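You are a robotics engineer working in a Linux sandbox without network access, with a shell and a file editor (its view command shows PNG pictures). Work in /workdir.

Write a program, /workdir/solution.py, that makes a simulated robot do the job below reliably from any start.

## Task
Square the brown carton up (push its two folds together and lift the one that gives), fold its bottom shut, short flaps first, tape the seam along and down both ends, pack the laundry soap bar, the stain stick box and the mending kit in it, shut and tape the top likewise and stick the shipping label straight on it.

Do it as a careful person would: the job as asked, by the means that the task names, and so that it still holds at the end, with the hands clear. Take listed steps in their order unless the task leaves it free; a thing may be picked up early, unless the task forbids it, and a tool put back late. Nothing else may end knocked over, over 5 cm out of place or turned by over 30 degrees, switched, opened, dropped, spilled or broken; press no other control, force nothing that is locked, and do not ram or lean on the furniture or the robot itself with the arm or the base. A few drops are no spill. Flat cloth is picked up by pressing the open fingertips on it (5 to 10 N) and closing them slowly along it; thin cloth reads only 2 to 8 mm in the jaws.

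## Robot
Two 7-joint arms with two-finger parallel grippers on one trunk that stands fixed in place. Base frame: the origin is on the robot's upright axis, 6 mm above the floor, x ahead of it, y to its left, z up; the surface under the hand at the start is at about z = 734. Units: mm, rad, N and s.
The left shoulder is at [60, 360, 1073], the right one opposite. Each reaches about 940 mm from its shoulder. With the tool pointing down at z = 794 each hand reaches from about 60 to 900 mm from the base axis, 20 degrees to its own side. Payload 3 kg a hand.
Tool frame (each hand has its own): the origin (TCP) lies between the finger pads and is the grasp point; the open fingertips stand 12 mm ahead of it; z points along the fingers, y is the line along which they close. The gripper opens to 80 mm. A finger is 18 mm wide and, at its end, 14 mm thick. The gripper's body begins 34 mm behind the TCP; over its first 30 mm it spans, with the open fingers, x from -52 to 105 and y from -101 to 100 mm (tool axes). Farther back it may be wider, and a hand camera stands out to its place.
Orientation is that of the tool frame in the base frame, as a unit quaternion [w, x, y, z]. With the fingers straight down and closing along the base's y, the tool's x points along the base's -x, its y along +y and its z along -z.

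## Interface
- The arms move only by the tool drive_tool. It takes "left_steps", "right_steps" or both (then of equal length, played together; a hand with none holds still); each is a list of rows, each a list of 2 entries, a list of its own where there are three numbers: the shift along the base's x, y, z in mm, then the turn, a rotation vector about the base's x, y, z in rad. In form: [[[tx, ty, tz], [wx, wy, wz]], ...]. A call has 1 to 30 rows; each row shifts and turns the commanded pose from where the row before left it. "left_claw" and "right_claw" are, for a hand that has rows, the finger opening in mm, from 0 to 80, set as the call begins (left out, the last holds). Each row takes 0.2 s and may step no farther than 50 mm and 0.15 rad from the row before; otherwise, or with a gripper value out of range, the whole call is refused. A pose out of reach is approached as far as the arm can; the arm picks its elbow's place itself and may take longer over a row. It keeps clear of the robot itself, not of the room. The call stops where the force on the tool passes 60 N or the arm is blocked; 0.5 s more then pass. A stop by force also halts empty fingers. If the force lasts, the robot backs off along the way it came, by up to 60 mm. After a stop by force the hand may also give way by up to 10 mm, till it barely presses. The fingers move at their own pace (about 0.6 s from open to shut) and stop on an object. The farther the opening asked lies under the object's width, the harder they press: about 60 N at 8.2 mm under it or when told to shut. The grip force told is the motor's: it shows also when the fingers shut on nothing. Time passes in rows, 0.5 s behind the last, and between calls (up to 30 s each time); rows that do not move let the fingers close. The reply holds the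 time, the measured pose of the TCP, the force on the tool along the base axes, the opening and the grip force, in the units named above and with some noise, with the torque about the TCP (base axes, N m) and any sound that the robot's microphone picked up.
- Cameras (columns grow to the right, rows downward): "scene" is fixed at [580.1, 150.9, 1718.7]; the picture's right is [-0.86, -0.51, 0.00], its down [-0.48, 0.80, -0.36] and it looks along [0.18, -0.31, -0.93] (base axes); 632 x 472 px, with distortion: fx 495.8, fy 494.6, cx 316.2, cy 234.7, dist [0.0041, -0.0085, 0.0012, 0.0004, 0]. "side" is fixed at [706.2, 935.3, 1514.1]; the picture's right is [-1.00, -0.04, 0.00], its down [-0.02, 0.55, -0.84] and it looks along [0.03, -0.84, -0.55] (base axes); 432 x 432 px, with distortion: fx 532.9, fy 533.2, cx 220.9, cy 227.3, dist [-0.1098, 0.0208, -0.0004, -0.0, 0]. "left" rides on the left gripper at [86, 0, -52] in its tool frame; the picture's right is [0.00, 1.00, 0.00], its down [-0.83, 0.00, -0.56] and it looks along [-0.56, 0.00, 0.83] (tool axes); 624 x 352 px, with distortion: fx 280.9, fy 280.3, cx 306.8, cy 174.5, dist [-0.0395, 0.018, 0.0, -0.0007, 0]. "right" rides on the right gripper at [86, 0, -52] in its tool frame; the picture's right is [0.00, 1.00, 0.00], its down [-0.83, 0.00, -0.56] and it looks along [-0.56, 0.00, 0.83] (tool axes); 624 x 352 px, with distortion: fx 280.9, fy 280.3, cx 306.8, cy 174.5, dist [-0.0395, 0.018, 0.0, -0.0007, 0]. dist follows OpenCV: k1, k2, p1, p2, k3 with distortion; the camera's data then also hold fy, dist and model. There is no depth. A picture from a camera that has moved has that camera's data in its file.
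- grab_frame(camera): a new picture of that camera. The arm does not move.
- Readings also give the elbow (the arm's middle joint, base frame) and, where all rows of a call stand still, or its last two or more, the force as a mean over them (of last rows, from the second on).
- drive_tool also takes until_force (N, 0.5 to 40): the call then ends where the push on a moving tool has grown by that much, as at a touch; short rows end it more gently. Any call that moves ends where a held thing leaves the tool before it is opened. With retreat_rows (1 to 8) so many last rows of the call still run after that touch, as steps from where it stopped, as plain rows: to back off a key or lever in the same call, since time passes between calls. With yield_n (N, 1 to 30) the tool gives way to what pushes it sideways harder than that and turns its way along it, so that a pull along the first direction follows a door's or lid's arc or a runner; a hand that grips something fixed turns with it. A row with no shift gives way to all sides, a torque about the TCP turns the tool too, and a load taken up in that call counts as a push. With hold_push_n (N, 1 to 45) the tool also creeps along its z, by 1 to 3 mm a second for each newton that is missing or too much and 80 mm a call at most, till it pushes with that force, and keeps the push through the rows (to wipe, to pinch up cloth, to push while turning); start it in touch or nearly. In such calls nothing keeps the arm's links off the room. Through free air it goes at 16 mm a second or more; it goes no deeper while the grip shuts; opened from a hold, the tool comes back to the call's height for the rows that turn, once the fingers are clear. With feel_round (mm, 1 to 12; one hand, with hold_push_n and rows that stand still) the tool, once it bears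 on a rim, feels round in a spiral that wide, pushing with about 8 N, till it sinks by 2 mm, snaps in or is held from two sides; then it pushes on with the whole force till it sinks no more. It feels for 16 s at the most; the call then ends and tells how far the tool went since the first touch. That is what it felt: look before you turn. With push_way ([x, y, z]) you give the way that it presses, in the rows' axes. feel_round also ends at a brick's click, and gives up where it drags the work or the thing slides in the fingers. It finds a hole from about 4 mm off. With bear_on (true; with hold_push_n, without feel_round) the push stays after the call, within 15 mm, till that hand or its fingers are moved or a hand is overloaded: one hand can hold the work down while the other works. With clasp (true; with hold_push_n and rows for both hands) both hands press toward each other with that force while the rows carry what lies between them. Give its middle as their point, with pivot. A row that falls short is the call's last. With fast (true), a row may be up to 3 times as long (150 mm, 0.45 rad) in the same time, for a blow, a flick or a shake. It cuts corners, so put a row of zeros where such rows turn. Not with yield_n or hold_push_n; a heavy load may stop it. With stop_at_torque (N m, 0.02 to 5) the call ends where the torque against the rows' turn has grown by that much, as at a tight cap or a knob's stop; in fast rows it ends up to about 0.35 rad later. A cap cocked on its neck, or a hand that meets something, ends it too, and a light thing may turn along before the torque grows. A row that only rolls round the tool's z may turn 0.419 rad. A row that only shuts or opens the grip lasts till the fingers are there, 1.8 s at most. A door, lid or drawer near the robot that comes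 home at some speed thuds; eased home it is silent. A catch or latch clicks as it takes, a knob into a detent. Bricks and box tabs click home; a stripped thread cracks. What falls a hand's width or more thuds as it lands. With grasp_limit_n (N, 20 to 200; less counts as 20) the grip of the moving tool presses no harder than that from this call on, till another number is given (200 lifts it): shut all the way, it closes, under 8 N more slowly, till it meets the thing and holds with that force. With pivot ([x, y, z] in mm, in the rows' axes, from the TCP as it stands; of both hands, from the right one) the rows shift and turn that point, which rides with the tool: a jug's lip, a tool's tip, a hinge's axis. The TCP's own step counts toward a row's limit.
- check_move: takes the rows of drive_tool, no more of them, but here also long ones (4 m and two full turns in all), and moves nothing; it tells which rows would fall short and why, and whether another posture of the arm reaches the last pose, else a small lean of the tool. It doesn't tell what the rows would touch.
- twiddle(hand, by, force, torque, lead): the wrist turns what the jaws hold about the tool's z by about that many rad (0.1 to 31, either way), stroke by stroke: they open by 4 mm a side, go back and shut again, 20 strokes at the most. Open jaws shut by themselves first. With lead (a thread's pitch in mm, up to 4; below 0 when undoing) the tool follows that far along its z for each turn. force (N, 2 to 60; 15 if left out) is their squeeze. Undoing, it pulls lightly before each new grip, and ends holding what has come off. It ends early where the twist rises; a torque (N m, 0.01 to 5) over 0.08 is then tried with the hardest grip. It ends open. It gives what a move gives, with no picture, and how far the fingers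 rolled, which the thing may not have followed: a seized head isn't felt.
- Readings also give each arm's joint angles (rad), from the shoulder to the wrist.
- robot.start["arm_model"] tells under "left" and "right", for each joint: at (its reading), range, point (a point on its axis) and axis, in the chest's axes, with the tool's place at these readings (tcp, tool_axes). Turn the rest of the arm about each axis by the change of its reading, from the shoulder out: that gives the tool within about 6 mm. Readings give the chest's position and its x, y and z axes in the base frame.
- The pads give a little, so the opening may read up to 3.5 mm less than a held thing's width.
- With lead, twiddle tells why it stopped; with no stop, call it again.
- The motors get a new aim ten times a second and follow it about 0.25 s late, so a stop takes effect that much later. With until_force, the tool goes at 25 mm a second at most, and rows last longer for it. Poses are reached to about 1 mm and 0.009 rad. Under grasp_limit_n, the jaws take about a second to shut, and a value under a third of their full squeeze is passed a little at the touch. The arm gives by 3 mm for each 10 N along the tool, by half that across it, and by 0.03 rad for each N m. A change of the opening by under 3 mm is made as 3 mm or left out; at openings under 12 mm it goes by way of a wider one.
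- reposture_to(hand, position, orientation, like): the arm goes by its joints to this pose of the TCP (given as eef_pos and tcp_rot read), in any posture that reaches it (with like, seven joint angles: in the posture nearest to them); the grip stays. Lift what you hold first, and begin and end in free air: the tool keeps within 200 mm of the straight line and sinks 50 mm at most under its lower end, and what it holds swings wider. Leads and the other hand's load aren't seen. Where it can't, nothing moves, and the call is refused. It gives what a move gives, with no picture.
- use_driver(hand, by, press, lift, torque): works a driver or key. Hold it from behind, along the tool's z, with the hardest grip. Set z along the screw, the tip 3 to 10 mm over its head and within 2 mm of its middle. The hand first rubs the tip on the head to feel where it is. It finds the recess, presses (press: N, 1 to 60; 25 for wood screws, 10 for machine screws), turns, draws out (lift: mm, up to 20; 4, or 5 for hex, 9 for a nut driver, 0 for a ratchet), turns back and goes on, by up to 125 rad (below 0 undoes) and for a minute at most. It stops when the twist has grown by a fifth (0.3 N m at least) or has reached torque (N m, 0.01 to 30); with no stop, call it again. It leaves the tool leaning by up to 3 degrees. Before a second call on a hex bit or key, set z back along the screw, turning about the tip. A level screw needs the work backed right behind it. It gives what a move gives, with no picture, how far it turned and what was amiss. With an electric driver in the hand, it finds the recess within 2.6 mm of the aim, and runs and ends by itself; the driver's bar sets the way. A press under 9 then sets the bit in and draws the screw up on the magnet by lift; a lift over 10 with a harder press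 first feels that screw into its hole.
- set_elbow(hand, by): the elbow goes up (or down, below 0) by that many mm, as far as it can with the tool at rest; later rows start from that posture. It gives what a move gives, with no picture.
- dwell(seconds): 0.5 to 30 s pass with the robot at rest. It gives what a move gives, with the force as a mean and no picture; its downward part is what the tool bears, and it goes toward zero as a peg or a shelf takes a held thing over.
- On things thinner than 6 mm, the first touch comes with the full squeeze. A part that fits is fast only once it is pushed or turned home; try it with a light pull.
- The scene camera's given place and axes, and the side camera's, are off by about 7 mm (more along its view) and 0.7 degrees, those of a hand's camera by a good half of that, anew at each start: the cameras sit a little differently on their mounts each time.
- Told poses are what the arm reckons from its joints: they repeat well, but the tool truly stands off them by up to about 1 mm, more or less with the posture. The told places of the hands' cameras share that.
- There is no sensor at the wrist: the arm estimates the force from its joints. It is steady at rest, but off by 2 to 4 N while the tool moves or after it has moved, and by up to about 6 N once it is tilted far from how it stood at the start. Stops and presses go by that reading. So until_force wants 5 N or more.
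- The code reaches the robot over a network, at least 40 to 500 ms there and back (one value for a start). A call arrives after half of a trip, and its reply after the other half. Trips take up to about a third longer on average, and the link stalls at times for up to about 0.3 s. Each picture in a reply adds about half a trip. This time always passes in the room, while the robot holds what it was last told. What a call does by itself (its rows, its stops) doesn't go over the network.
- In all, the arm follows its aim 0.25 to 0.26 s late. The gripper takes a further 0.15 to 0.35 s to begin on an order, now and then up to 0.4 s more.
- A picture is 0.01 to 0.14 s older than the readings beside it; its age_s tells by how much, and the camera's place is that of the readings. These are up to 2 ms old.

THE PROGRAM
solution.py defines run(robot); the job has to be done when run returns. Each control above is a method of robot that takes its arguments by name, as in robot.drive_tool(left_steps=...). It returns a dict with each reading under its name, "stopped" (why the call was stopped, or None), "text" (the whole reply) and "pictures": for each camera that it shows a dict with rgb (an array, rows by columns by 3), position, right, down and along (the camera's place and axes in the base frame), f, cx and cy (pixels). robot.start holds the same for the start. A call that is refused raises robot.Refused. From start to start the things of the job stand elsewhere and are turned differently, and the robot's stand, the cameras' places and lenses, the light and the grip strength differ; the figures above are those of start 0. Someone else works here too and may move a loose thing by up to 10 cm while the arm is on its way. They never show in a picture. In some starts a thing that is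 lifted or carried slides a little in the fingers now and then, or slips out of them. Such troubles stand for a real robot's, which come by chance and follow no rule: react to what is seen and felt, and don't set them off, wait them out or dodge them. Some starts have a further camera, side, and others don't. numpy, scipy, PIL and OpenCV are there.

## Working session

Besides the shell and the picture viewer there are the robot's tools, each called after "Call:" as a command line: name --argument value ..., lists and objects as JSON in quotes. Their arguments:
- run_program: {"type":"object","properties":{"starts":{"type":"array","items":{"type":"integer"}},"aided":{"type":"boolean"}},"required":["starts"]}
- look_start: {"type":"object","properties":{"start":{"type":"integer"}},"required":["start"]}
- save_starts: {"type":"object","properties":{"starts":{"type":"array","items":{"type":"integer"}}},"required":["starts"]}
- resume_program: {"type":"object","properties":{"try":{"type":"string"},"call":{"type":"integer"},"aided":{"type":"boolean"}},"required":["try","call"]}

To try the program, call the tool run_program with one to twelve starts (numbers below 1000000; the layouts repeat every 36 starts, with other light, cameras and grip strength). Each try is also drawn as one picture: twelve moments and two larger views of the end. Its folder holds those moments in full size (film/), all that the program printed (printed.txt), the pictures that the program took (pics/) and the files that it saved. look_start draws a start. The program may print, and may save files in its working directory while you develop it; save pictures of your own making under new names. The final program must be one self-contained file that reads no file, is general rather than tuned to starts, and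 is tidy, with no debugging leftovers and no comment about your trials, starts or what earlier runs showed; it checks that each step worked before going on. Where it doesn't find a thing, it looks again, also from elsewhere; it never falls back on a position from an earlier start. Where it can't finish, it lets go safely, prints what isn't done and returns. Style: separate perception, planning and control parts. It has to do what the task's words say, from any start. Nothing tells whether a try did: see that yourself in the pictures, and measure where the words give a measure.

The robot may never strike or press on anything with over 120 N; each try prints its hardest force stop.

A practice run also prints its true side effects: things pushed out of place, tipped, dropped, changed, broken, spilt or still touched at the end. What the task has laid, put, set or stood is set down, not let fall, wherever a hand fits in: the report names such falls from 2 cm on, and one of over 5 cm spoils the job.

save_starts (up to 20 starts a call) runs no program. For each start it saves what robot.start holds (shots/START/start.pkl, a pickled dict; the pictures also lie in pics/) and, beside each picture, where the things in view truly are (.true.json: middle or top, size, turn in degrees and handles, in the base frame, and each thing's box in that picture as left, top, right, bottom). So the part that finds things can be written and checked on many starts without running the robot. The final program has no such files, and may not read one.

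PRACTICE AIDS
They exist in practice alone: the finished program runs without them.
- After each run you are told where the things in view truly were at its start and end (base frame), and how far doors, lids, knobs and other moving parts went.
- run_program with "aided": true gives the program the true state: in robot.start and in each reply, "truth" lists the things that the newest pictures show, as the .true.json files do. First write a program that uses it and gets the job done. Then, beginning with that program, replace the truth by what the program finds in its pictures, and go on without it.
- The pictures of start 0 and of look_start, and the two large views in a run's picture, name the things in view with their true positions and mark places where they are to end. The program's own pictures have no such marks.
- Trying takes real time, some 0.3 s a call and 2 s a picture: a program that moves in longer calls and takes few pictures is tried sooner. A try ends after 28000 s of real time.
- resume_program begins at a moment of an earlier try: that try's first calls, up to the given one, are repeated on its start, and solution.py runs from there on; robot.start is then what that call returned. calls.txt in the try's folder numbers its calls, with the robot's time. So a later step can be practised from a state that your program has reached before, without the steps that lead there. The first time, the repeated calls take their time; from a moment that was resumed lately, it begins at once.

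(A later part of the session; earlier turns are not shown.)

Call:
run_program --starts '[37,43,52,62,63,64,65,66,67,68,69,70]' --aided true

```text
start 37: the program ran to its end; ended at 1370 s after 617 calls; force stops 0; side effects: none; picture: runs/102_start37/film.png
truly, at the start (base frame, mm): brown carton middle [583.0, 7.0, 751.0], turned -93.0 degrees; laundry soap bar middle [420.0, 140.0, 766.0], turned -88.0 degrees; brown carton inside top [539.0, 9.0, 838.0], turned -93.0 degrees; stain stick box middle [449.0, 238.0, 767.0], turned 16.0 degrees; mending kit middle [571.0, 213.0, 763.0], turned -86.0 degrees; shipping label middle [675.0, 252.0, 824.0], turned -109.0 degrees; brown carton back top flap middle [668.0, -167.0, 761.0], turned to 0.0 degrees (shut 90.0, open 0.0); brown carton back wall middle [575.0, -163.0, 761.0], turned to 178.0 degrees (shut 90.0, open 0.0); brown carton right top flap middle [663.0, -202.0, 754.0], turned to -0.0 degrees (shut 90.0, open 0.0); brown carton right wall middle [573.0, -198.0, 754.0], turned to 2.0 degrees (shut 90.0, open 0.0); brown carton front top flap middle [677.0, 2.0, 751.0], turned to 0.0 degrees (shut 90.0, open 0.0); brown carton back bottom flap middle [481.0, -158.0, 761.0], turned to 0.0 degrees (shut 90.0, open 0.0); brown carton right bottom flap middle [483.0, -193.0, 754.0], turned to -0.0 degrees (shut 90.0, open 0.0); brown carton left top flap middle [675.0, 38.0, 758.0], turned to 0.0 degrees (shut 90.0, open 0.0); brown carton left wall middle [585.0, 42.0, 758.0], turned to 2.0 degrees (shut 90.0, open 0.0); blue tape gun middle [648.0, -374.0, 778.0], turned 9.0 degrees
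truly, at the end (base frame, mm): brown carton middle [644.0, -71.0, 802.0], turned 179.0 degrees; laundry soap bar middle [665.0, 34.0, 772.0], turned -90.0 degrees; brown carton inside top [645.0, 16.0, 757.0], turned 179.0 degrees; stain stick box middle [618.0, 51.0, 773.0], turned -91.0 degrees; mending kit middle [649.0, 58.0, 804.0], turned -90.0 degrees; shipping label middle [641.0, 61.0, 854.0], turned -90.0 degrees
truly, parts that move: brown carton back top flap turns from 90 (shut) to 0 (open) degrees: 0 at the start, 0 to 90.3 on the way, 90.2 at the end; brown carton back wall turns from 90 (shut) to 0 (open) degrees: 178 at the start, 45 to 178 on the way, 92.1 at the end; brown carton right top flap turns from 90 (shut) to 0 (open) degrees: -0 at the start, -0 to 150.8 on the way, 90.4 at the end; brown carton right wall turns from 90 (shut) to 0 (open) degrees: 2 at the start, 2 to 135 on the way, 87.9 at the end; brown carton front top flap turns from 90 (shut) to 0 (open) degrees: 0 at the start, 0 to 90.3 on the way, 90.2 at the end; brown carton back bottom flap turns from 90 (shut) to 0 (open) degrees: 0 at the start, 0 to 90.4 on the way, 90 at the end; brown carton right bottom flap turns from 90 (shut) to 0 (open) degrees: -0 at the start, -0 to 152.4 on the way, 89.7 at the end; brown carton left top flap turns from 90 (shut) to 0 (open) degrees: 0 at the start, -1.5 to 151.4 on the way, 90.7 at the end
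ALL DONE sim 1370s real 1472s

start 43: the program ran to its end; ended at 1234 s after 518 calls; force stops 1, the hardest at 148 N; side effects: none; picture: runs/102_start43/film.png
truly, at the start (base frame, mm): brown carton middle [540.0, -235.0, 735.0], turned -87.0 degrees; laundry soap bar middle [470.0, -1.0, 751.0], turned 158.0 degrees; brown carton inside top [495.0, -238.0, 822.0], turned -87.0 degrees; stain stick box middle [527.0, 78.0, 752.0], turned 177.0 degrees; mending kit middle [616.0, -24.0, 748.0], turned -24.0 degrees; shipping label middle [791.0, -1.0, 809.0], turned -83.0 degrees; brown carton back bottom flap middle [454.0, -410.0, 745.0], turned to 0.0 degrees (shut 90.0, open 0.0); brown carton right bottom flap middle [460.0, -445.0, 738.0], turned to -0.0 degrees (shut 90.0, open 0.0); brown carton front bottom flap middle [446.0, -240.0, 735.0], turned to 0.0 degrees (shut 90.0, open 0.0); brown carton back wall middle [548.0, -405.0, 745.0], turned to 178.0 degrees (shut 90.0, open 0.0); brown carton left bottom flap middle [448.0, -205.0, 742.0], turned to 0.0 degrees (shut 90.0, open 0.0); brown carton right wall middle [550.0, -440.0, 738.0], turned to 2.0 degrees (shut 90.0, open 0.0); brown carton left wall middle [538.0, -200.0, 742.0], turned to 2.0 degrees (shut 90.0, open 0.0); brown carton back top flap middle [642.0, -400.0, 745.0], turned to 0.0 degrees (shut 90.0, open 0.0); brown carton front top flap middle [634.0, -231.0, 735.0], turned to 0.0 degrees (shut 90.0, open 0.0); brown carton left top flap middle [628.0, -196.0, 742.0], turned to 0.0 degrees (shut 90.0, open 0.0)
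truly, at the end (base frame, mm): brown carton middle [548.0, -205.0, 786.0], turned 10.0 degrees; laundry soap bar middle [588.0, -268.0, 757.0], turned 102.0 degrees; brown carton inside top [563.0, -290.0, 741.0], turned 10.0 degrees; stain stick box middle [534.0, -262.0, 757.0], turned -78.0 degrees; mending kit middle [565.0, -249.0, 789.0], turned 103.0 degrees; shipping label middle [553.0, -247.0, 839.0], turned -79.0 degrees; brown carton left top flap middle [489.0, -302.0, 833.0], turned to 89.9 degrees (shut 90.0, open 0.0); blue tape gun middle [610.0, -596.0, 763.0], turned 5.0 degrees; brown carton back top flap middle [577.0, -332.0, 837.0], turned to 90.1 degrees (shut 90.0, open 0.0); brown carton left wall middle [447.0, -312.0, 786.0], turned to 87.8 degrees (shut 90.0, open 0.0); brown carton back wall middle [585.0, -374.0, 786.0], turned to 92.2 degrees (shut 90.0, open 0.0)
truly, parts that move: brown carton back bottom flap turns from 90 (shut) to 0 (open) degrees: 0 at the start, 0 to 90.3 on the way, 90 at the end; brown carton right bottom flap turns from 90 (shut) to 0 (open) degrees: -0 at the start, -0 to 150.7 on the way, 89.7 at the end; brown carton front bottom flap turns from 90 (shut) to 0 (open) degrees: 0 at the start, -0.7 to 90.3 on the way, 90 at the end; brown carton back wall turns from 90 (shut) to 0 (open) degrees: 178 at the start, 45 to 178 on the way, 92.2 at the end; brown carton left bottom flap turns from 90 (shut) to 0 (open) degrees: 0 at the start, 0 to 151.5 on the way, 89.7 at the end; brown carton right wall turns from 90 (shut) to 0 (open) degrees: 2 at the start, 2 to 135 on the way, 87.8 at the end; brown carton left wall turns from 90 (shut) to 0 (open) degrees: 2 at the start, 2 to 135 on the way, 87.8 at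 the end; brown carton back top flap turns from 90 (shut) to 0 (open) degrees: 0 at the start, -0.3 to 90.3 on the way, 90.1 at the end
ALL DONE sim 1234s real 1391s

start 52: the program ran to its end; ended at 1221 s after 526 calls; force stops 0; side effects: none; picture: runs/102_start52/film.png
truly, at the start (base frame, mm): brown carton middle [714.0, -145.0, 741.0], turned -78.0 degrees; laundry soap bar middle [643.0, 61.0, 756.0], turned 47.0 degrees; brown carton inside top [671.0, -154.0, 828.0], turned -78.0 degrees; stain stick box middle [641.0, 171.0, 757.0], turned 6.0 degrees; mending kit middle [746.0, 176.0, 753.0], turned -84.0 degrees; shipping label middle [852.0, 166.0, 815.0], turned -84.0 degrees; brown carton back bottom flap middle [659.0, -331.0, 751.0], turned to 0.0 degrees (shut 90.0, open 0.0); brown carton front bottom flap middle [623.0, -165.0, 741.0], turned to 0.0 degrees (shut 90.0, open 0.0); brown carton back wall middle [750.0, -311.0, 751.0], turned to 178.0 degrees (shut 90.0, open 0.0); brown carton left bottom flap middle [619.0, -129.0, 748.0], turned to 0.0 degrees (shut 90.0, open 0.0); brown carton right bottom flap middle [670.0, -364.0, 744.0], turned to -0.0 degrees (shut 90.0, open 0.0); brown carton left wall middle [707.0, -110.0, 748.0], turned to 2.0 degrees (shut 90.0, open 0.0); brown carton back top flap middle [842.0, -291.0, 751.0], turned to 0.0 degrees (shut 90.0, open 0.0); label feeder middle [878.0, 169.0, 777.0], turned -84.0 degrees; brown carton front top flap middle [806.0, -125.0, 741.0], turned to 0.0 degrees (shut 90.0, open 0.0); brown carton left top flap middle [795.0, -91.0, 748.0], turned to 0.0 degrees (shut 90.0, open 0.0)
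truly, at the end (base frame, mm): brown carton middle [695.0, -206.0, 792.0], turned 165.0 degrees; laundry soap bar middle [732.0, -145.0, 762.0], turned 75.0 degrees; brown carton inside top [717.0, -123.0, 747.0], turned 165.0 degrees; stain stick box middle [683.0, -149.0, 763.0], turned 75.0 degrees; mending kit middle [700.0, -160.0, 795.0], turned 77.0 degrees; shipping label middle [724.0, -78.0, 844.0], turned -105.0 degrees
truly, parts that move: brown carton back bottom flap turns from 90 (shut) to 0 (open) degrees: 0 at the start, 0 to 90.3 on the way, 90 at the end; brown carton front bottom flap turns from 90 (shut) to 0 (open) degrees: 0 at the start, -0.1 to 90.3 on the way, 90 at the end; brown carton back wall turns from 90 (shut) to 0 (open) degrees: 178 at the start, 45 to 178 on the way, 92 at the end; brown carton left bottom flap turns from 90 (shut) to 0 (open) degrees: 0 at the start, 0 to 150.3 on the way, 89.7 at the end; brown carton right bottom flap turns from 90 (shut) to 0 (open) degrees: -0 at the start, -0 to 151.2 on the way, 89.7 at the end; brown carton left wall turns from 90 (shut) to 0 (open) degrees: 2 at the start, 2 to 135 on the way, 88 at the end; brown carton back top flap turns from 90 (shut) to 0 (open) degrees: 0 at the start, -0.2 to 90.3 on the way, 90.2 at the end; brown carton front top flap turns from 90 (shut) to 0 (open) degrees: 0 at the start, -0.5 to 90.3 on the way, 90.2 at the end
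ALL DONE sim 1221s real 1316s

start 62: the program ran to its end; ended at 1277 s after 553 calls; force stops 0; side effects: none; picture: runs/102_start62/film.png
truly, at the start (base frame, mm): brown carton middle [672.0, -69.0, 745.0], turned -99.0 degrees; laundry soap bar middle [589.0, 138.0, 760.0], turned -122.0 degrees; brown carton inside top [628.0, -62.0, 832.0], turned -99.0 degrees; stain stick box middle [619.0, 234.0, 761.0], turned -3.0 degrees; mending kit middle [777.0, 165.0, 757.0], turned -111.0 degrees; shipping label middle [870.0, 146.0, 818.0], turned -96.0 degrees; brown carton back bottom flap middle [553.0, -223.0, 755.0], turned to 0.0 degrees (shut 90.0, open 0.0); brown carton back wall middle [646.0, -237.0, 755.0], turned to 178.0 degrees (shut 90.0, open 0.0); brown carton left bottom flap middle [588.0, -21.0, 752.0], turned to 0.0 degrees (shut 90.0, open 0.0); brown carton front bottom flap middle [579.0, -55.0, 745.0], turned to 0.0 degrees (shut 90.0, open 0.0); brown carton left wall middle [677.0, -34.0, 752.0], turned to 2.0 degrees (shut 90.0, open 0.0); brown carton back top flap middle [738.0, -251.0, 755.0], turned to 0.0 degrees (shut 90.0, open 0.0); brown carton front top flap middle [764.0, -84.0, 745.0], turned to 0.0 degrees (shut 90.0, open 0.0); brown carton left top flap middle [766.0, -48.0, 752.0], turned to 0.0 degrees (shut 90.0, open 0.0)
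truly, at the end (base frame, mm): brown carton middle [704.0, 21.0, 796.0], turned -11.0 degrees; laundry soap bar middle [710.0, -85.0, 766.0], turned 79.0 degrees; brown carton inside top [687.0, -64.0, 751.0], turned -11.0 degrees; stain stick box middle [659.0, -93.0, 767.0], turned -101.0 degrees; mending kit middle [690.0, -105.0, 798.0], turned -99.0 degrees; shipping label middle [698.0, -20.0, 848.0], turned -99.0 degrees
truly, parts that move: brown carton back bottom flap turns from 90 (shut) to 0 (open) degrees: 0 at the start, 0 to 90.3 on the way, 90 at the end; brown carton back wall turns from 90 (shut) to 0 (open) degrees: 178 at the start, 45 to 178 on the way, 91.5 at the end; brown carton left bottom flap turns from 90 (shut) to 0 (open) degrees: 0 at the start, 0 to 149.8 on the way, 89.7 at the end; brown carton front bottom flap turns from 90 (shut) to 0 (open) degrees: 0 at the start, 0 to 90.3 on the way, 90 at the end; brown carton left wall turns from 90 (shut) to 0 (open) degrees: 2 at the start, 2 to 135 on the way, 88.5 at the end; brown carton back top flap turns from 90 (shut) to 0 (open) degrees: 0 at the start, -0.5 to 90.4 on the way, 90.2 at the end; brown carton front top flap turns from 90 (shut) to 0 (open) degrees: 0 at the start, 0 to 90.4 on the way, 90.2 at the end; brown carton left top flap turns from 90 (shut) to 0 (open) degrees: 0 at the start, 0 to 144.1 on the way, 90 at the end
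ALL DONE sim 1277s real 1389s

start 63: the program ran to its end; ended at 1290 s after 592 calls; force stops 0; side effects: none; picture: runs/102_start63/film.png
truly, at the start (base frame, mm): brown carton middle [697.0, -184.0, 743.0], turned -102.0 degrees; laundry soap bar middle [598.0, 45.0, 758.0], turned -77.0 degrees; brown carton inside top [654.0, -174.0, 830.0], turned -102.0 degrees; stain stick box middle [773.0, -9.0, 759.0], turned 173.0 degrees; mending kit middle [715.0, 87.0, 755.0], turned -87.0 degrees; shipping label middle [846.0, 103.0, 817.0], turned -77.0 degrees; brown carton back bottom flap middle [569.0, -329.0, 753.0], turned to 0.0 degrees (shut 90.0, open 0.0); brown carton front bottom flap middle [606.0, -164.0, 743.0], turned to 0.0 degrees (shut 90.0, open 0.0); brown carton back wall middle [661.0, -350.0, 753.0], turned to 178.0 degrees (shut 90.0, open 0.0); brown carton left bottom flap middle [617.0, -130.0, 750.0], turned to 0.0 degrees (shut 90.0, open 0.0); brown carton left wall middle [705.0, -150.0, 750.0], turned to 2.0 degrees (shut 90.0, open 0.0); brown carton back top flap middle [752.0, -370.0, 753.0], turned to 0.0 degrees (shut 90.0, open 0.0); label feeder middle [871.0, 109.0, 779.0], turned -77.0 degrees
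truly, at the end (base frame, mm): brown carton middle [707.0, 9.0, 794.0], turned -10.0 degrees; brown carton inside top [691.0, -76.0, 749.0], turned -10.0 degrees; stain stick box middle [666.0, -107.0, 765.0], turned 80.0 degrees; mending kit middle [682.0, -117.0, 797.0], turned 80.0 degrees; shipping label middle [701.0, -32.0, 846.0], turned -100.0 degrees
truly, parts that move: brown carton back bottom flap turns from 90 (shut) to 0 (open) degrees: 0 at the start, -0.1 to 90.4 on the way, 90 at the end; brown carton front bottom flap turns from 90 (shut) to 0 (open) degrees: 0 at the start, -0.2 to 90.4 on the way, 90 at the end; brown carton back wall turns from 90 (shut) to 0 (open) degrees: 178 at the start, 45 to 178 on the way, 92 at the end; brown carton left bottom flap turns from 90 (shut) to 0 (open) degrees: 0 at the start, 0 to 153.1 on the way, 89.7 at the end; brown carton left wall turns from 90 (shut) to 0 (open) degrees: 2 at the start, 2 to 135 on the way, 88 at the end; brown carton back top flap turns from 90 (shut) to 0 (open) degrees: 0 at the start, -1.3 to 90.3 on the way, 90.2 at the end; brown carton right bottom flap turns from 90 (shut) to 0 (open) degrees: -0 at the start, -0 to 153.8 on the way, 89.7 at the end; brown carton left top flap turns from 90 (shut) to 0 (open) degrees: 0 at the start, -0.3 to 153.1 on the way, 91.7 at the end
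ALL DONE sim 1290s real 1425s

start 64: the program ran to its end; ended at 1347 s after 535 calls; force stops 0; side effects: none; picture: runs/102_start64/film.png
truly, at the start (base frame, mm): brown carton middle [724.0, -103.0, 747.0], turned -95.0 degrees; laundry soap bar middle [517.0, 73.0, 762.0], turned 4.0 degrees; brown carton inside top [679.0, -99.0, 834.0], turned -95.0 degrees; stain stick box middle [634.0, 93.0, 763.0], turned -5.0 degrees; mending kit middle [662.0, 188.0, 759.0], turned 94.0 degrees; shipping label middle [800.0, 126.0, 821.0], turned -101.0 degrees; brown carton back bottom flap middle [615.0, -263.0, 757.0], turned to 0.0 degrees (shut 90.0, open 0.0); brown carton back wall middle [708.0, -272.0, 757.0], turned to 178.0 degrees (shut 90.0, open 0.0); brown carton front bottom flap middle [630.0, -94.0, 747.0], turned to 0.0 degrees (shut 90.0, open 0.0); label feeder middle [826.0, 121.0, 783.0], turned -101.0 degrees; brown carton left bottom flap middle [637.0, -60.0, 754.0], turned to 0.0 degrees (shut 90.0, open 0.0); brown carton back top flap middle [802.0, -281.0, 757.0], turned to 0.0 degrees (shut 90.0, open 0.0); brown carton left wall middle [727.0, -68.0, 754.0], turned to 2.0 degrees (shut 90.0, open 0.0); blue tape gun middle [691.0, -555.0, 774.0], turned -8.0 degrees
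truly, at the end (base frame, mm): brown carton middle [678.0, -145.0, 798.0], turned 170.0 degrees; laundry soap bar middle [710.0, -78.0, 768.0], turned -100.0 degrees; brown carton inside top [693.0, -60.0, 753.0], turned 170.0 degrees; stain stick box middle [662.0, -84.0, 769.0], turned -99.0 degrees; mending kit middle [678.0, -97.0, 801.0], turned -99.0 degrees; shipping label middle [696.0, -14.0, 851.0], turned -100.0 degrees
truly, parts that move: brown carton back bottom flap turns from 90 (shut) to 0 (open) degrees: 0 at the start, -0.4 to 90.3 on the way, 90 at the end; brown carton back wall turns from 90 (shut) to 0 (open) degrees: 178 at the start, 45 to 178 on the way, 92.2 at the end; brown carton front bottom flap turns from 90 (shut) to 0 (open) degrees: 0 at the start, -0.2 to 90.3 on the way, 90 at the end; brown carton left bottom flap turns from 90 (shut) to 0 (open) degrees: 0 at the start, 0 to 153.4 on the way, 89.7 at the end; brown carton back top flap turns from 90 (shut) to 0 (open) degrees: 0 at the start, 0 to 90.3 on the way, 90.2 at the end; brown carton left wall turns from 90 (shut) to 0 (open) degrees: 2 at the start, 2 to 135 on the way, 87.8 at the end; brown carton right bottom flap turns from 90 (shut) to 0 (open) degrees: -0 at the start, -0 to 150.6 on the way, 89.8 at the end; brown carton left top flap turns from 90 (shut) to 0 (open) degrees: 0 at the start, 0 to 151.2 on the way, 90.7 at the end
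ALL DONE sim 1347s real 1501s

start 65: the program ran to its end; ended at 1350 s after 573 calls; force stops 0; side effects: none; picture: runs/102_start65/film.png
truly, at the start (base frame, mm): brown carton middle [700.0, -163.0, 735.0], turned -97.0 degrees; laundry soap bar middle [525.0, 24.0, 750.0], turned 167.0 degrees; brown carton inside top [655.0, -158.0, 822.0], turned -97.0 degrees; stain stick box middle [600.0, 136.0, 751.0], turned 51.0 degrees; mending kit middle [702.0, 60.0, 747.0], turned -116.0 degrees; shipping label middle [837.0, 80.0, 808.0], turned -71.0 degrees; brown carton back bottom flap middle [585.0, -320.0, 745.0], turned to 0.0 degrees (shut 90.0, open 0.0); brown carton back wall middle [679.0, -332.0, 745.0], turned to 178.0 degrees (shut 90.0, open 0.0); brown carton back top flap middle [772.0, -344.0, 745.0], turned to 0.0 degrees (shut 90.0, open 0.0); brown carton front bottom flap middle [607.0, -152.0, 735.0], turned to 0.0 degrees (shut 90.0, open 0.0); brown carton left bottom flap middle [615.0, -117.0, 742.0], turned to 0.0 degrees (shut 90.0, open 0.0); brown carton left wall middle [704.0, -129.0, 742.0], turned to 2.0 degrees (shut 90.0, open 0.0); brown carton front top flap middle [793.0, -175.0, 735.0], turned to 0.0 degrees (shut 90.0, open 0.0); brown carton left top flap middle [793.0, -140.0, 742.0], turned to 0.0 degrees (shut 90.0, open 0.0); blue tape gun middle [711.0, -603.0, 762.0], turned 1.0 degrees; label feeder middle [861.0, 88.0, 771.0], turned -71.0 degrees
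truly, at the end (base frame, mm): brown carton middle [709.0, -23.0, 786.0], turned -9.0 degrees; laundry soap bar middle [674.0, -120.0, 756.0], turned 82.0 degrees; brown carton inside top [695.0, -109.0, 741.0], turned -9.0 degrees; stain stick box middle [721.0, -144.0, 757.0], turned 81.0 degrees; mending kit middle [687.0, -146.0, 788.0], turned 82.0 degrees; shipping label middle [706.0, -60.0, 838.0], turned -100.0 degrees
truly, parts that move: brown carton back bottom flap turns from 90 (shut) to 0 (open) degrees: 0 at the start, 0 to 90.3 on the way, 90 at the end; brown carton back wall turns from 90 (shut) to 0 (open) degrees: 178 at the start, 45 to 178 on the way, 92.2 at the end; brown carton back top flap turns from 90 (shut) to 0 (open) degrees: 0 at the start, -0.3 to 90.3 on the way, 90.2 at the end; brown carton front bottom flap turns from 90 (shut) to 0 (open) degrees: 0 at the start, -0.3 to 90.3 on the way, 90 at the end; brown carton left bottom flap turns from 90 (shut) to 0 (open) degrees: 0 at the start, 0 to 154 on the way, 89.7 at the end; brown carton left wall turns from 90 (shut) to 0 (open) degrees: 2 at the start, 2 to 135 on the way, 87.8 at the end; brown carton front top flap turns from 90 (shut) to 0 (open) degrees: 0 at the start, 0 to 90.3 on the way, 90.2 at the end; brown carton left top flap turns from 90 (shut) to 0 (open) degrees: 0 at the start, -0.2 to 154.3 on the way, 92.5 at the end
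ALL DONE sim 1350s real 1480s

start 66: the program ran to its end; ended at 1321 s after 578 calls; force stops 0; side effects: none; picture: runs/102_start66/film.png
truly, at the start (base frame, mm): brown carton middle [711.0, -152.0, 733.0], turned -92.0 degrees; laundry soap bar middle [844.0, 24.0, 748.0], turned -6.0 degrees; brown carton inside top [667.0, -150.0, 820.0], turned -92.0 degrees; stain stick box middle [646.0, 148.0, 749.0], turned -60.0 degrees; mending kit middle [747.0, 41.0, 745.0], turned -99.0 degrees; shipping label middle [923.0, 127.0, 806.0], turned -78.0 degrees; brown carton back bottom flap middle [613.0, -319.0, 743.0], turned to 0.0 degrees (shut 90.0, open 0.0); brown carton front bottom flap middle [618.0, -149.0, 733.0], turned to 0.0 degrees (shut 90.0, open 0.0); brown carton back wall middle [707.0, -321.0, 743.0], turned to 178.0 degrees (shut 90.0, open 0.0); brown carton left bottom flap middle [622.0, -114.0, 740.0], turned to 0.0 degrees (shut 90.0, open 0.0); brown carton left wall middle [712.0, -117.0, 740.0], turned to 2.0 degrees (shut 90.0, open 0.0); brown carton back top flap middle [801.0, -324.0, 743.0], turned to 0.0 degrees (shut 90.0, open 0.0); brown carton front top flap middle [805.0, -154.0, 733.0], turned to 0.0 degrees (shut 90.0, open 0.0); brown carton left top flap middle [802.0, -119.0, 740.0], turned to 0.0 degrees (shut 90.0, open 0.0)
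truly, at the end (base frame, mm): brown carton middle [687.0, -190.0, 783.0], turned 170.0 degrees; laundry soap bar middle [673.0, -119.0, 754.0], turned 82.0 degrees; brown carton inside top [702.0, -105.0, 739.0], turned 170.0 degrees; stain stick box middle [718.0, -138.0, 755.0], turned -99.0 degrees; mending kit middle [688.0, -139.0, 786.0], turned 82.0 degrees; shipping label middle [707.0, -62.0, 836.0], turned -100.0 degrees
truly, parts that move: brown carton back bottom flap turns from 90 (shut) to 0 (open) degrees: 0 at the start, -1.4 to 90.3 on the way, 90 at the end; brown carton front bottom flap turns from 90 (shut) to 0 (open) degrees: 0 at the start, -0.5 to 90.3 on the way, 90 at the end; brown carton back wall turns from 90 (shut) to 0 (open) degrees: 178 at the start, 45 to 178 on the way, 92.1 at the end; brown carton left bottom flap turns from 90 (shut) to 0 (open) degrees: 0 at the start, 0 to 151.6 on the way, 89.7 at the end; brown carton left wall turns from 90 (shut) to 0 (open) degrees: 2 at the start, 2 to 135 on the way, 87.9 at the end; brown carton back top flap turns from 90 (shut) to 0 (open) degrees: 0 at the start, -0.3 to 90.3 on the way, 90.2 at the end; brown carton front top flap turns from 90 (shut) to 0 (open) degrees: 0 at the start, 0 to 90.3 on the way, 90.2 at the end; brown carton left top flap turns from 90 (shut) to 0 (open) degrees: 0 at the start, 0 to 151.3 on the way, 90.6 at the end
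ALL DONE sim 1321s real 1455s

start 67: the program ran to its end; ended at 1566 s after 666 calls; force stops 1, the hardest at 60 N; side effects: none; picture: runs/102_start67/film.png
truly, at the start (base frame, mm): brown carton middle [528.0, -252.0, 745.0], turned -76.0 degrees; laundry soap bar middle [588.0, -69.0, 761.0], turned -5.0 degrees; brown carton inside top [485.0, -263.0, 832.0], turned -76.0 degrees; stain stick box middle [530.0, 29.0, 762.0], turned -50.0 degrees; mending kit middle [633.0, 20.0, 758.0], turned -83.0 degrees; shipping label middle [723.0, -15.0, 819.0], turned -98.0 degrees; brown carton left bottom flap middle [433.0, -240.0, 752.0], turned to 0.0 degrees (shut 90.0, open 0.0); brown carton front bottom flap middle [438.0, -275.0, 745.0], turned to 0.0 degrees (shut 90.0, open 0.0); brown carton left wall middle [520.0, -218.0, 752.0], turned to 2.0 degrees (shut 90.0, open 0.0); brown carton back bottom flap middle [480.0, -440.0, 755.0], turned to 0.0 degrees (shut 90.0, open 0.0); brown carton back wall middle [571.0, -416.0, 755.0], turned to 178.0 degrees (shut 90.0, open 0.0); brown carton right bottom flap middle [492.0, -473.0, 748.0], turned to -0.0 degrees (shut 90.0, open 0.0); brown carton left top flap middle [607.0, -195.0, 752.0], turned to 0.0 degrees (shut 90.0, open 0.0); brown carton front top flap middle [619.0, -229.0, 745.0], turned to 0.0 degrees (shut 90.0, open 0.0); brown carton back top flap middle [662.0, -393.0, 755.0], turned to 0.0 degrees (shut 90.0, open 0.0); label feeder middle [749.0, -19.0, 781.0], turned -98.0 degrees
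truly, at the end (base frame, mm): brown carton middle [551.0, -401.0, 796.0], turned -171.0 degrees; laundry soap bar middle [551.0, -294.0, 766.0], turned 102.0 degrees; brown carton inside top [537.0, -315.0, 751.0], turned -171.0 degrees; stain stick box middle [501.0, -287.0, 768.0], turned -80.0 degrees; mending kit middle [532.0, -274.0, 799.0], turned -79.0 degrees; shipping label middle [522.0, -272.0, 849.0], turned -80.0 degrees; brown carton right top flap middle [456.0, -327.0, 843.0], turned to 89.9 degrees (shut 90.0, open 0.0); brown carton front top flap middle [544.0, -358.0, 847.0], turned to 90.2 degrees (shut 90.0, open 0.0); blue tape gun middle [560.0, -685.0, 773.0], turned -7.0 degrees; brown carton right wall middle [413.0, -335.0, 796.0], turned to 87.8 degrees (shut 90.0, open 0.0); brown carton back top flap middle [523.0, -273.0, 847.0], turned to 90.2 degrees (shut 90.0, open 0.0); brown carton right bottom flap middle [456.0, -327.0, 749.0], turned to 89.7 degrees (shut 90.0, open 0.0); brown carton front bottom flap middle [544.0, -358.0, 745.0], turned to 90.0 degrees (shut 90.0, open 0.0); brown carton left top flap middle [611.0, -304.0, 841.0], turned to 93.1 degrees (shut 90.0, open 0.0)
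truly, parts that move: brown carton left bottom flap turns from 90 (shut) to 0 (open) degrees: 0 at the start, 0 to 151.2 on the way, 89.7 at the end; brown carton front bottom flap turns from 90 (shut) to 0 (open) degrees: 0 at the start, 0 to 90.3 on the way, 90 at the end; brown carton left wall turns from 90 (shut) to 0 (open) degrees: 2 at the start, 2 to 135 on the way, 87.8 at the end; brown carton back bottom flap turns from 90 (shut) to 0 (open) degrees: 0 at the start, -0.2 to 90.3 on the way, 90 at the end; brown carton back wall turns from 90 (shut) to 0 (open) degrees: 178 at the start, 45 to 178 on the way, 92.2 at the end; brown carton right bottom flap turns from 90 (shut) to 0 (open) degrees: -0 at the start, -0 to 150.6 on the way, 89.7 at the end; brown carton left top flap turns from 90 (shut) to 0 (open) degrees: 0 at the start, -1.4 to 155 on the way, 93.1 at the end; brown carton front top flap turns from 90 (shut) to 0 (open) degrees: 0 at the start, -0.4 to 90.4 on the way, 90.2 at the end
ALL DONE sim 1566s real 1584s

start 68: the program ran to its end; ended at 1367 s after 561 calls; force stops 0; side effects: none; picture: runs/102_start68/film.png
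truly, at the start (base frame, mm): brown carton middle [676.0, -125.0, 743.0], turned -88.0 degrees; laundry soap bar middle [586.0, 95.0, 758.0], turned 59.0 degrees; brown carton inside top [632.0, -127.0, 830.0], turned -88.0 degrees; stain stick box middle [613.0, 233.0, 759.0], turned 38.0 degrees; mending kit middle [719.0, 127.0, 755.0], turned -109.0 degrees; shipping label middle [872.0, 177.0, 816.0], turned -120.0 degrees; brown carton front bottom flap middle [582.0, -128.0, 743.0], turned to 0.0 degrees (shut 90.0, open 0.0); brown carton left bottom flap middle [585.0, -93.0, 750.0], turned to 0.0 degrees (shut 90.0, open 0.0); brown carton back bottom flap middle [589.0, -298.0, 753.0], turned to 0.0 degrees (shut 90.0, open 0.0); brown carton left wall middle [675.0, -90.0, 750.0], turned to 2.0 degrees (shut 90.0, open 0.0); brown carton right bottom flap middle [594.0, -333.0, 746.0], turned to -0.0 degrees (shut 90.0, open 0.0); brown carton back wall middle [683.0, -295.0, 753.0], turned to 178.0 degrees (shut 90.0, open 0.0); brown carton right wall middle [684.0, -330.0, 746.0], turned to 2.0 degrees (shut 90.0, open 0.0); brown carton left top flap middle [765.0, -86.0, 750.0], turned to 0.0 degrees (shut 90.0, open 0.0); brown carton front top flap middle [770.0, -121.0, 743.0], turned to 0.0 degrees (shut 90.0, open 0.0); brown carton back top flap middle [776.0, -291.0, 753.0], turned to 0.0 degrees (shut 90.0, open 0.0)
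truly, at the end (base frame, mm): brown carton middle [633.0, -43.0, 794.0], turned 180.0 degrees; laundry soap bar middle [603.0, 62.0, 764.0], turned 90.0 degrees; stain stick box middle [653.0, 76.0, 765.0], turned -90.0 degrees; mending kit middle [621.0, 84.0, 796.0], turned -88.0 degrees; shipping label middle [627.0, 89.0, 846.0], turned -89.0 degrees
truly, parts that move: brown carton front bottom flap turns from 90 (shut) to 0 (open) degrees: 0 at the start, -0.2 to 90.3 on the way, 90 at the end; brown carton left bottom flap turns from 90 (shut) to 0 (open) degrees: 0 at the start, 0 to 152.8 on the way, 89.7 at the end; brown carton back bottom flap turns from 90 (shut) to 0 (open) degrees: 0 at the start, 0 to 90.3 on the way, 90 at the end; brown carton left wall turns from 90 (shut) to 0 (open) degrees: 2 at the start, 2 to 135 on the way, 87.8 at the end; brown carton right bottom flap turns from 90 (shut) to 0 (open) degrees: -0 at the start, -0 to 151.6 on the way, 89.7 at the end; brown carton back wall turns from 90 (shut) to 0 (open) degrees: 178 at the start, 45 to 178 on the way, 92.2 at the end; brown carton right wall turns from 90 (shut) to 0 (open) degrees: 2 at the start, 2 to 135 on the way, 87.8 at the end; brown carton left top flap turns from 90 (shut) to 0 (open) degrees: 0 at the start, 0 to 146.2 on the way, 90 at the end
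ALL DONE sim 1367s real 1513s

start 69: the program ran to its end; ended at 1254 s after 534 calls; force stops 0; side effects: none; picture: runs/102_start69/film.png
truly, at the start (base frame, mm): brown carton middle [562.0, -158.0, 740.0], turned -85.0 degrees; laundry soap bar middle [545.0, 27.0, 756.0], turned 19.0 degrees; brown carton inside top [518.0, -162.0, 827.0], turned -85.0 degrees; stain stick box middle [531.0, 114.0, 757.0], turned 163.0 degrees; mending kit middle [725.0, 34.0, 753.0], turned -87.0 degrees; shipping label middle [842.0, 82.0, 814.0], turned -95.0 degrees; brown carton back bottom flap middle [485.0, -336.0, 750.0], turned to 0.0 degrees (shut 90.0, open 0.0); brown carton right bottom flap middle [492.0, -370.0, 743.0], turned to -0.0 degrees (shut 90.0, open 0.0); brown carton back wall middle [578.0, -327.0, 750.0], turned to 178.0 degrees (shut 90.0, open 0.0); brown carton back top flap middle [672.0, -318.0, 750.0], turned to 0.0 degrees (shut 90.0, open 0.0); brown carton front bottom flap middle [469.0, -167.0, 740.0], turned to 0.0 degrees (shut 90.0, open 0.0); brown carton left wall middle [559.0, -123.0, 747.0], turned to 2.0 degrees (shut 90.0, open 0.0); brown carton left bottom flap middle [469.0, -131.0, 747.0], turned to 0.0 degrees (shut 90.0, open 0.0); brown carton left top flap middle [648.0, -114.0, 747.0], turned to 0.0 degrees (shut 90.0, open 0.0); brown carton front top flap middle [655.0, -149.0, 740.0], turned to 0.0 degrees (shut 90.0, open 0.0); blue tape gun middle [652.0, -605.0, 768.0], turned 6.0 degrees
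truly, at the end (base frame, mm): brown carton middle [700.0, 16.0, 791.0], turned -10.0 degrees; laundry soap bar middle [668.0, -84.0, 761.0], turned 82.0 degrees; brown carton inside top [685.0, -70.0, 746.0], turned -10.0 degrees; stain stick box middle [711.0, -107.0, 763.0], turned -98.0 degrees; mending kit middle [675.0, -108.0, 793.0], turned 82.0 degrees; shipping label middle [693.0, -26.0, 844.0], turned -99.0 degrees; blue tape gun middle [654.0, -605.0, 768.0], turned 6.0 degrees
truly, parts that move: brown carton back bottom flap turns from 90 (shut) to 0 (open) degrees: 0 at the start, -0.1 to 90.3 on the way, 90 at the end; brown carton right bottom flap turns from 90 (shut) to 0 (open) degrees: -0 at the start, -0 to 149.7 on the way, 89.7 at the end; brown carton back wall turns from 90 (shut) to 0 (open) degrees: 178 at the start, 45 to 178 on the way, 92.2 at the end; brown carton back top flap turns from 90 (shut) to 0 (open) degrees: 0 at the start, 0 to 90.3 on the way, 90.2 at the end; brown carton front bottom flap turns from 90 (shut) to 0 (open) degrees: 0 at the start, 0 to 90.3 on the way, 90 at the end; brown carton left wall turns from 90 (shut) to 0 (open) degrees: 2 at the start, 2 to 135 on the way, 87.8 at the end; brown carton left bottom flap turns from 90 (shut) to 0 (open) degrees: 0 at the start, 0 to 150.9 on the way, 89.7 at the end; brown carton left top flap turns from 90 (shut) to 0 (open) degrees: 0 at the start, -0.4 to 153.1 on the way, 91.7 at the end
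ALL DONE sim 1254s real 1381s

start 70: the program ran to its end; ended at 1782 s after 755 calls; force stops 0; side effects: none; picture: runs/102_start70/film.png
truly, at the start (base frame, mm): brown carton middle [663.0, -71.0, 735.0], turned -74.0 degrees; laundry soap bar middle [528.0, 94.0, 751.0], turned 172.0 degrees; brown carton inside top [620.0, -83.0, 822.0], turned -74.0 degrees; stain stick box middle [508.0, 173.0, 752.0], turned 2.0 degrees; mending kit middle [644.0, 178.0, 748.0], turned -53.0 degrees; shipping label middle [748.0, 177.0, 809.0], turned -82.0 degrees; brown carton back bottom flap middle [619.0, -260.0, 745.0], turned to 0.0 degrees (shut 90.0, open 0.0); brown carton front bottom flap middle [573.0, -96.0, 735.0], turned to 0.0 degrees (shut 90.0, open 0.0); brown carton left bottom flap middle [567.0, -61.0, 742.0], turned to 0.0 degrees (shut 90.0, open 0.0); brown carton back wall middle [709.0, -234.0, 745.0], turned to 178.0 degrees (shut 90.0, open 0.0); brown carton right bottom flap middle [632.0, -292.0, 738.0], turned to -0.0 degrees (shut 90.0, open 0.0); brown carton left wall middle [654.0, -37.0, 742.0], turned to 2.0 degrees (shut 90.0, open 0.0); brown carton right wall middle [719.0, -268.0, 738.0], turned to 2.0 degrees (shut 90.0, open 0.0); label feeder middle [773.0, 181.0, 771.0], turned -82.0 degrees; brown carton back top flap middle [800.0, -209.0, 745.0], turned to 0.0 degrees (shut 90.0, open 0.0); brown carton front top flap middle [754.0, -45.0, 735.0], turned to 0.0 degrees (shut 90.0, open 0.0)
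truly, at the end (base frame, mm): brown carton middle [713.0, -43.0, 786.0], turned -10.0 degrees; laundry soap bar middle [676.0, -141.0, 757.0], turned 80.0 degrees; brown carton inside top [698.0, -128.0, 742.0], turned -10.0 degrees; stain stick box middle [719.0, -167.0, 757.0], turned -100.0 degrees; mending kit middle [688.0, -167.0, 789.0], turned 82.0 degrees; shipping label middle [705.0, -84.0, 839.0], turned -100.0 degrees
truly, parts that move: brown carton back bottom flap turns from 90 (shut) to 0 (open) degrees: 0 at the start, -0.2 to 90.3 on the way, 90 at the end; brown carton front bottom flap turns from 90 (shut) to 0 (open) degrees: 0 at the start, -0.2 to 90.3 on the way, 90 at the end; brown carton left bottom flap turns from 90 (shut) to 0 (open) degrees: 0 at the start, 0 to 150.1 on the way, 89.7 at the end; brown carton back wall turns from 90 (shut) to 0 (open) degrees: 178 at the start, 45 to 178 on the way, 92.2 at the end; brown carton right bottom flap turns from 90 (shut) to 0 (open) degrees: -0 at the start, -0 to 152.1 on the way, 89.7 at the end; brown carton left wall turns from 90 (shut) to 0 (open) degrees: 2 at the start, 2 to 135 on the way, 87.8 at the end; brown carton right wall turns from 90 (shut) to 0 (open) degrees: 2 at the start, 2 to 135 on the way, 87.8 at the end; brown carton back top flap turns from 90 (shut) to 0 (open) degrees: 0 at the start, -0.2 to 90.3 on the way, 90.2 at the end
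ALL DONE sim 1782s real 1784s
```

```bash
cd /workdir && cp -r src bak/src_102; for s in 43 67; do grep -n -B6 -A3 "passed its limit" runs/102_start$s/log.txt | grep -v "!!" | sed -E 's/carto:[^ ]* //; s/ (label):[^ ]*//g; s/ [bflr][bwt]=[-0-9]*//g' | cut -c1-200; echo; done; grep -c '!!' runs/102_*/log.txt | tr '\n' ' '; grep -h '!!' runs/102_*/log.txt | cut -c1-100 | sort | uniq -c
```

```text
466-     find tape gun -> 607.0,-594.3,5.8 
467-[389] 934s grip_gun<tape  |r 570,-617,763 F-2,-0,-0 g56.2 q-0.2,0.6,-0.2,2.1,1.0,0.3,-1.4
468-[390] 935s jaws<grip_gun  |r 569,-617,764 F-2,-1,-1 g21.8/40.3 q-0.2,0.6,-0.2,2.1,1.0,0.3,-1.4
469-[391] 937s run_tape<tape  |r 569,-617,853 F-1,-0,-5 g21.8/40.5 q-0.1,0.4,-0.4,2.2,0.8,0.4,-1.2
470-[392] 944s _cross<travel  |r 708,-475,979 F-0,0,-6 g21.8/39.7 q-0.3,1.0,-0.3,1.1,1.2,2.1,0.8
471-[393] 945s travel<run_tape  |r 708,-475,976 F-0,0,-5 g21.8/40.0 q-0.3,1.0,-0.3,1.1,1.2,2.1,0.8
472:[394] 948s roll<run_tape  |r 758,-387,977 F-0,1,-7 g21.8/40.0 q-0.2,1.0,-0.2,1.0,1.3,2.0,1.0 the right upper arm leant on something, up to 41 N stopped in row 9 (left hand): the force on the tool 
474-[395] 954s _cross<travel  |r 569,-617,987 F-1,0,-4 g21.8/40.1 q0.1,0.1,-0.5,2.3,0.3,0.6,-0.8 the right upper arm leant on something, up to 15 N
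475-[396] 956s travel<set_down  |r 569,-617,811 F-1,0,-3 g21.8/39.7 q-0.1,0.5,-0.3,2.2,0.9,0.3,-1.3
476-[397] 957s travel<set_down  |r 569,-617,814 F-1,0,-4 g21.8/39.9 q-0.1,0.5,-0.3,2.2,0.9,0.3,-1.3

83-     track laundry soap bar -> 587.2,-68.0,-4.8 
84-     track mending kit -> None 
85-     find mending kit -> None 
86-[55] 113s open_out<square_up  |l 494,-120,770 F1,1,2 g36.1 q0.6,0.7,0.2,1.9,-0.2,0.4,-0.4 |r 591,-504,785 F-0,1,2 g80.0 q-0.3,0.6,-0.0,2.1,0.4,0.7,-0.9
87-[56] 115s open_out<square_up  |l 493,-119,757 F-0,0,1 g36.1 q0.6,0.8,0.2,1.9,-0.2,0.4,-0.4 |r 590,-504,773 F-0,0,1 g80.0 q-0.3,0.6,-0.0,2.1,0.4,0.7,-0.9
88-[57] 117s open_out<square_up  |l 498,-127,757 F-6,23,7 g36.1 q0.6,0.8,0.2,1.8,-0.2,0.4,-0.4 |r 588,-499,776 F6,-20,-2 g80.2 q-0.3,0.6,-0.0,2.1,0.4,0.6,-0.8
89:[58] 120s open_out<square_up  |l 503,-160,757 F-1,3,1 g35.9 q0.7,0.8,0.2,1.7,-0.2,0.5,-0.4 |r 594,-518,848 F2,-4,1 g80.0 q-0.3,0.4,-0.0,2.1,0.3,0.8,-0.8 stopped in row 12 (left hand): the force on 
91-[59] 125s open_out<square_up  |l 519,-219,760 F-1,3,-2 g36.1 q0.5,1.0,0.4,1.7,-0.1,0.1,-0.5 |r 580,-460,937 F0,-2,0 g80.0 q-0.2,0.2,-0.0,2.2,0.3,0.9,-0.7
92-[60] 127s set_creases<square_up  |r 581,-459,928 F-2,-7,18 g80.0 q-0.2,0.2,-0.0,2.3,0.1,0.8,-0.5
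93-[61] 130s rack_over<set_creases  |l 513,-194,760 F1,1,0 g36.1 q0.5,1.0,0.4,1.8,-0.2,0.0,-0.5 |r 567,-400,928 F-6,-0,27 g80.0 q-0.1,0.1,0.0,2.3,0.1,0.7,-0.4

runs/102_start37/log.txt:0 runs/102_start43/log.txt:1 runs/102_start52/log.txt:0 runs/102_start62/log.txt:1 runs/102_start63/log.txt:0 runs/102_start64/log.txt:0 runs/102_start65/log.txt:0 runs/102_start66/log.txt:0 runs/102_start67/log.txt:1 runs/102_start68/log.txt:1 runs/102_start69/log.txt:0 runs/102_start70/log.txt:1       2   !! Slipped stopped in row 5 (right hand): the held thing left the tool; the commanded pose is now 
      1   !! Slipped stopped in row 7 (left hand): the held thing left the tool; the commanded pose is now t
      1   !! Stopped stopped in row 12 (left hand): the force on the tool passed its limit at 60 N (the read
      1   !! Stopped stopped in row 9 (left hand): the force on the tool passed its limit at 148 N (the read
```

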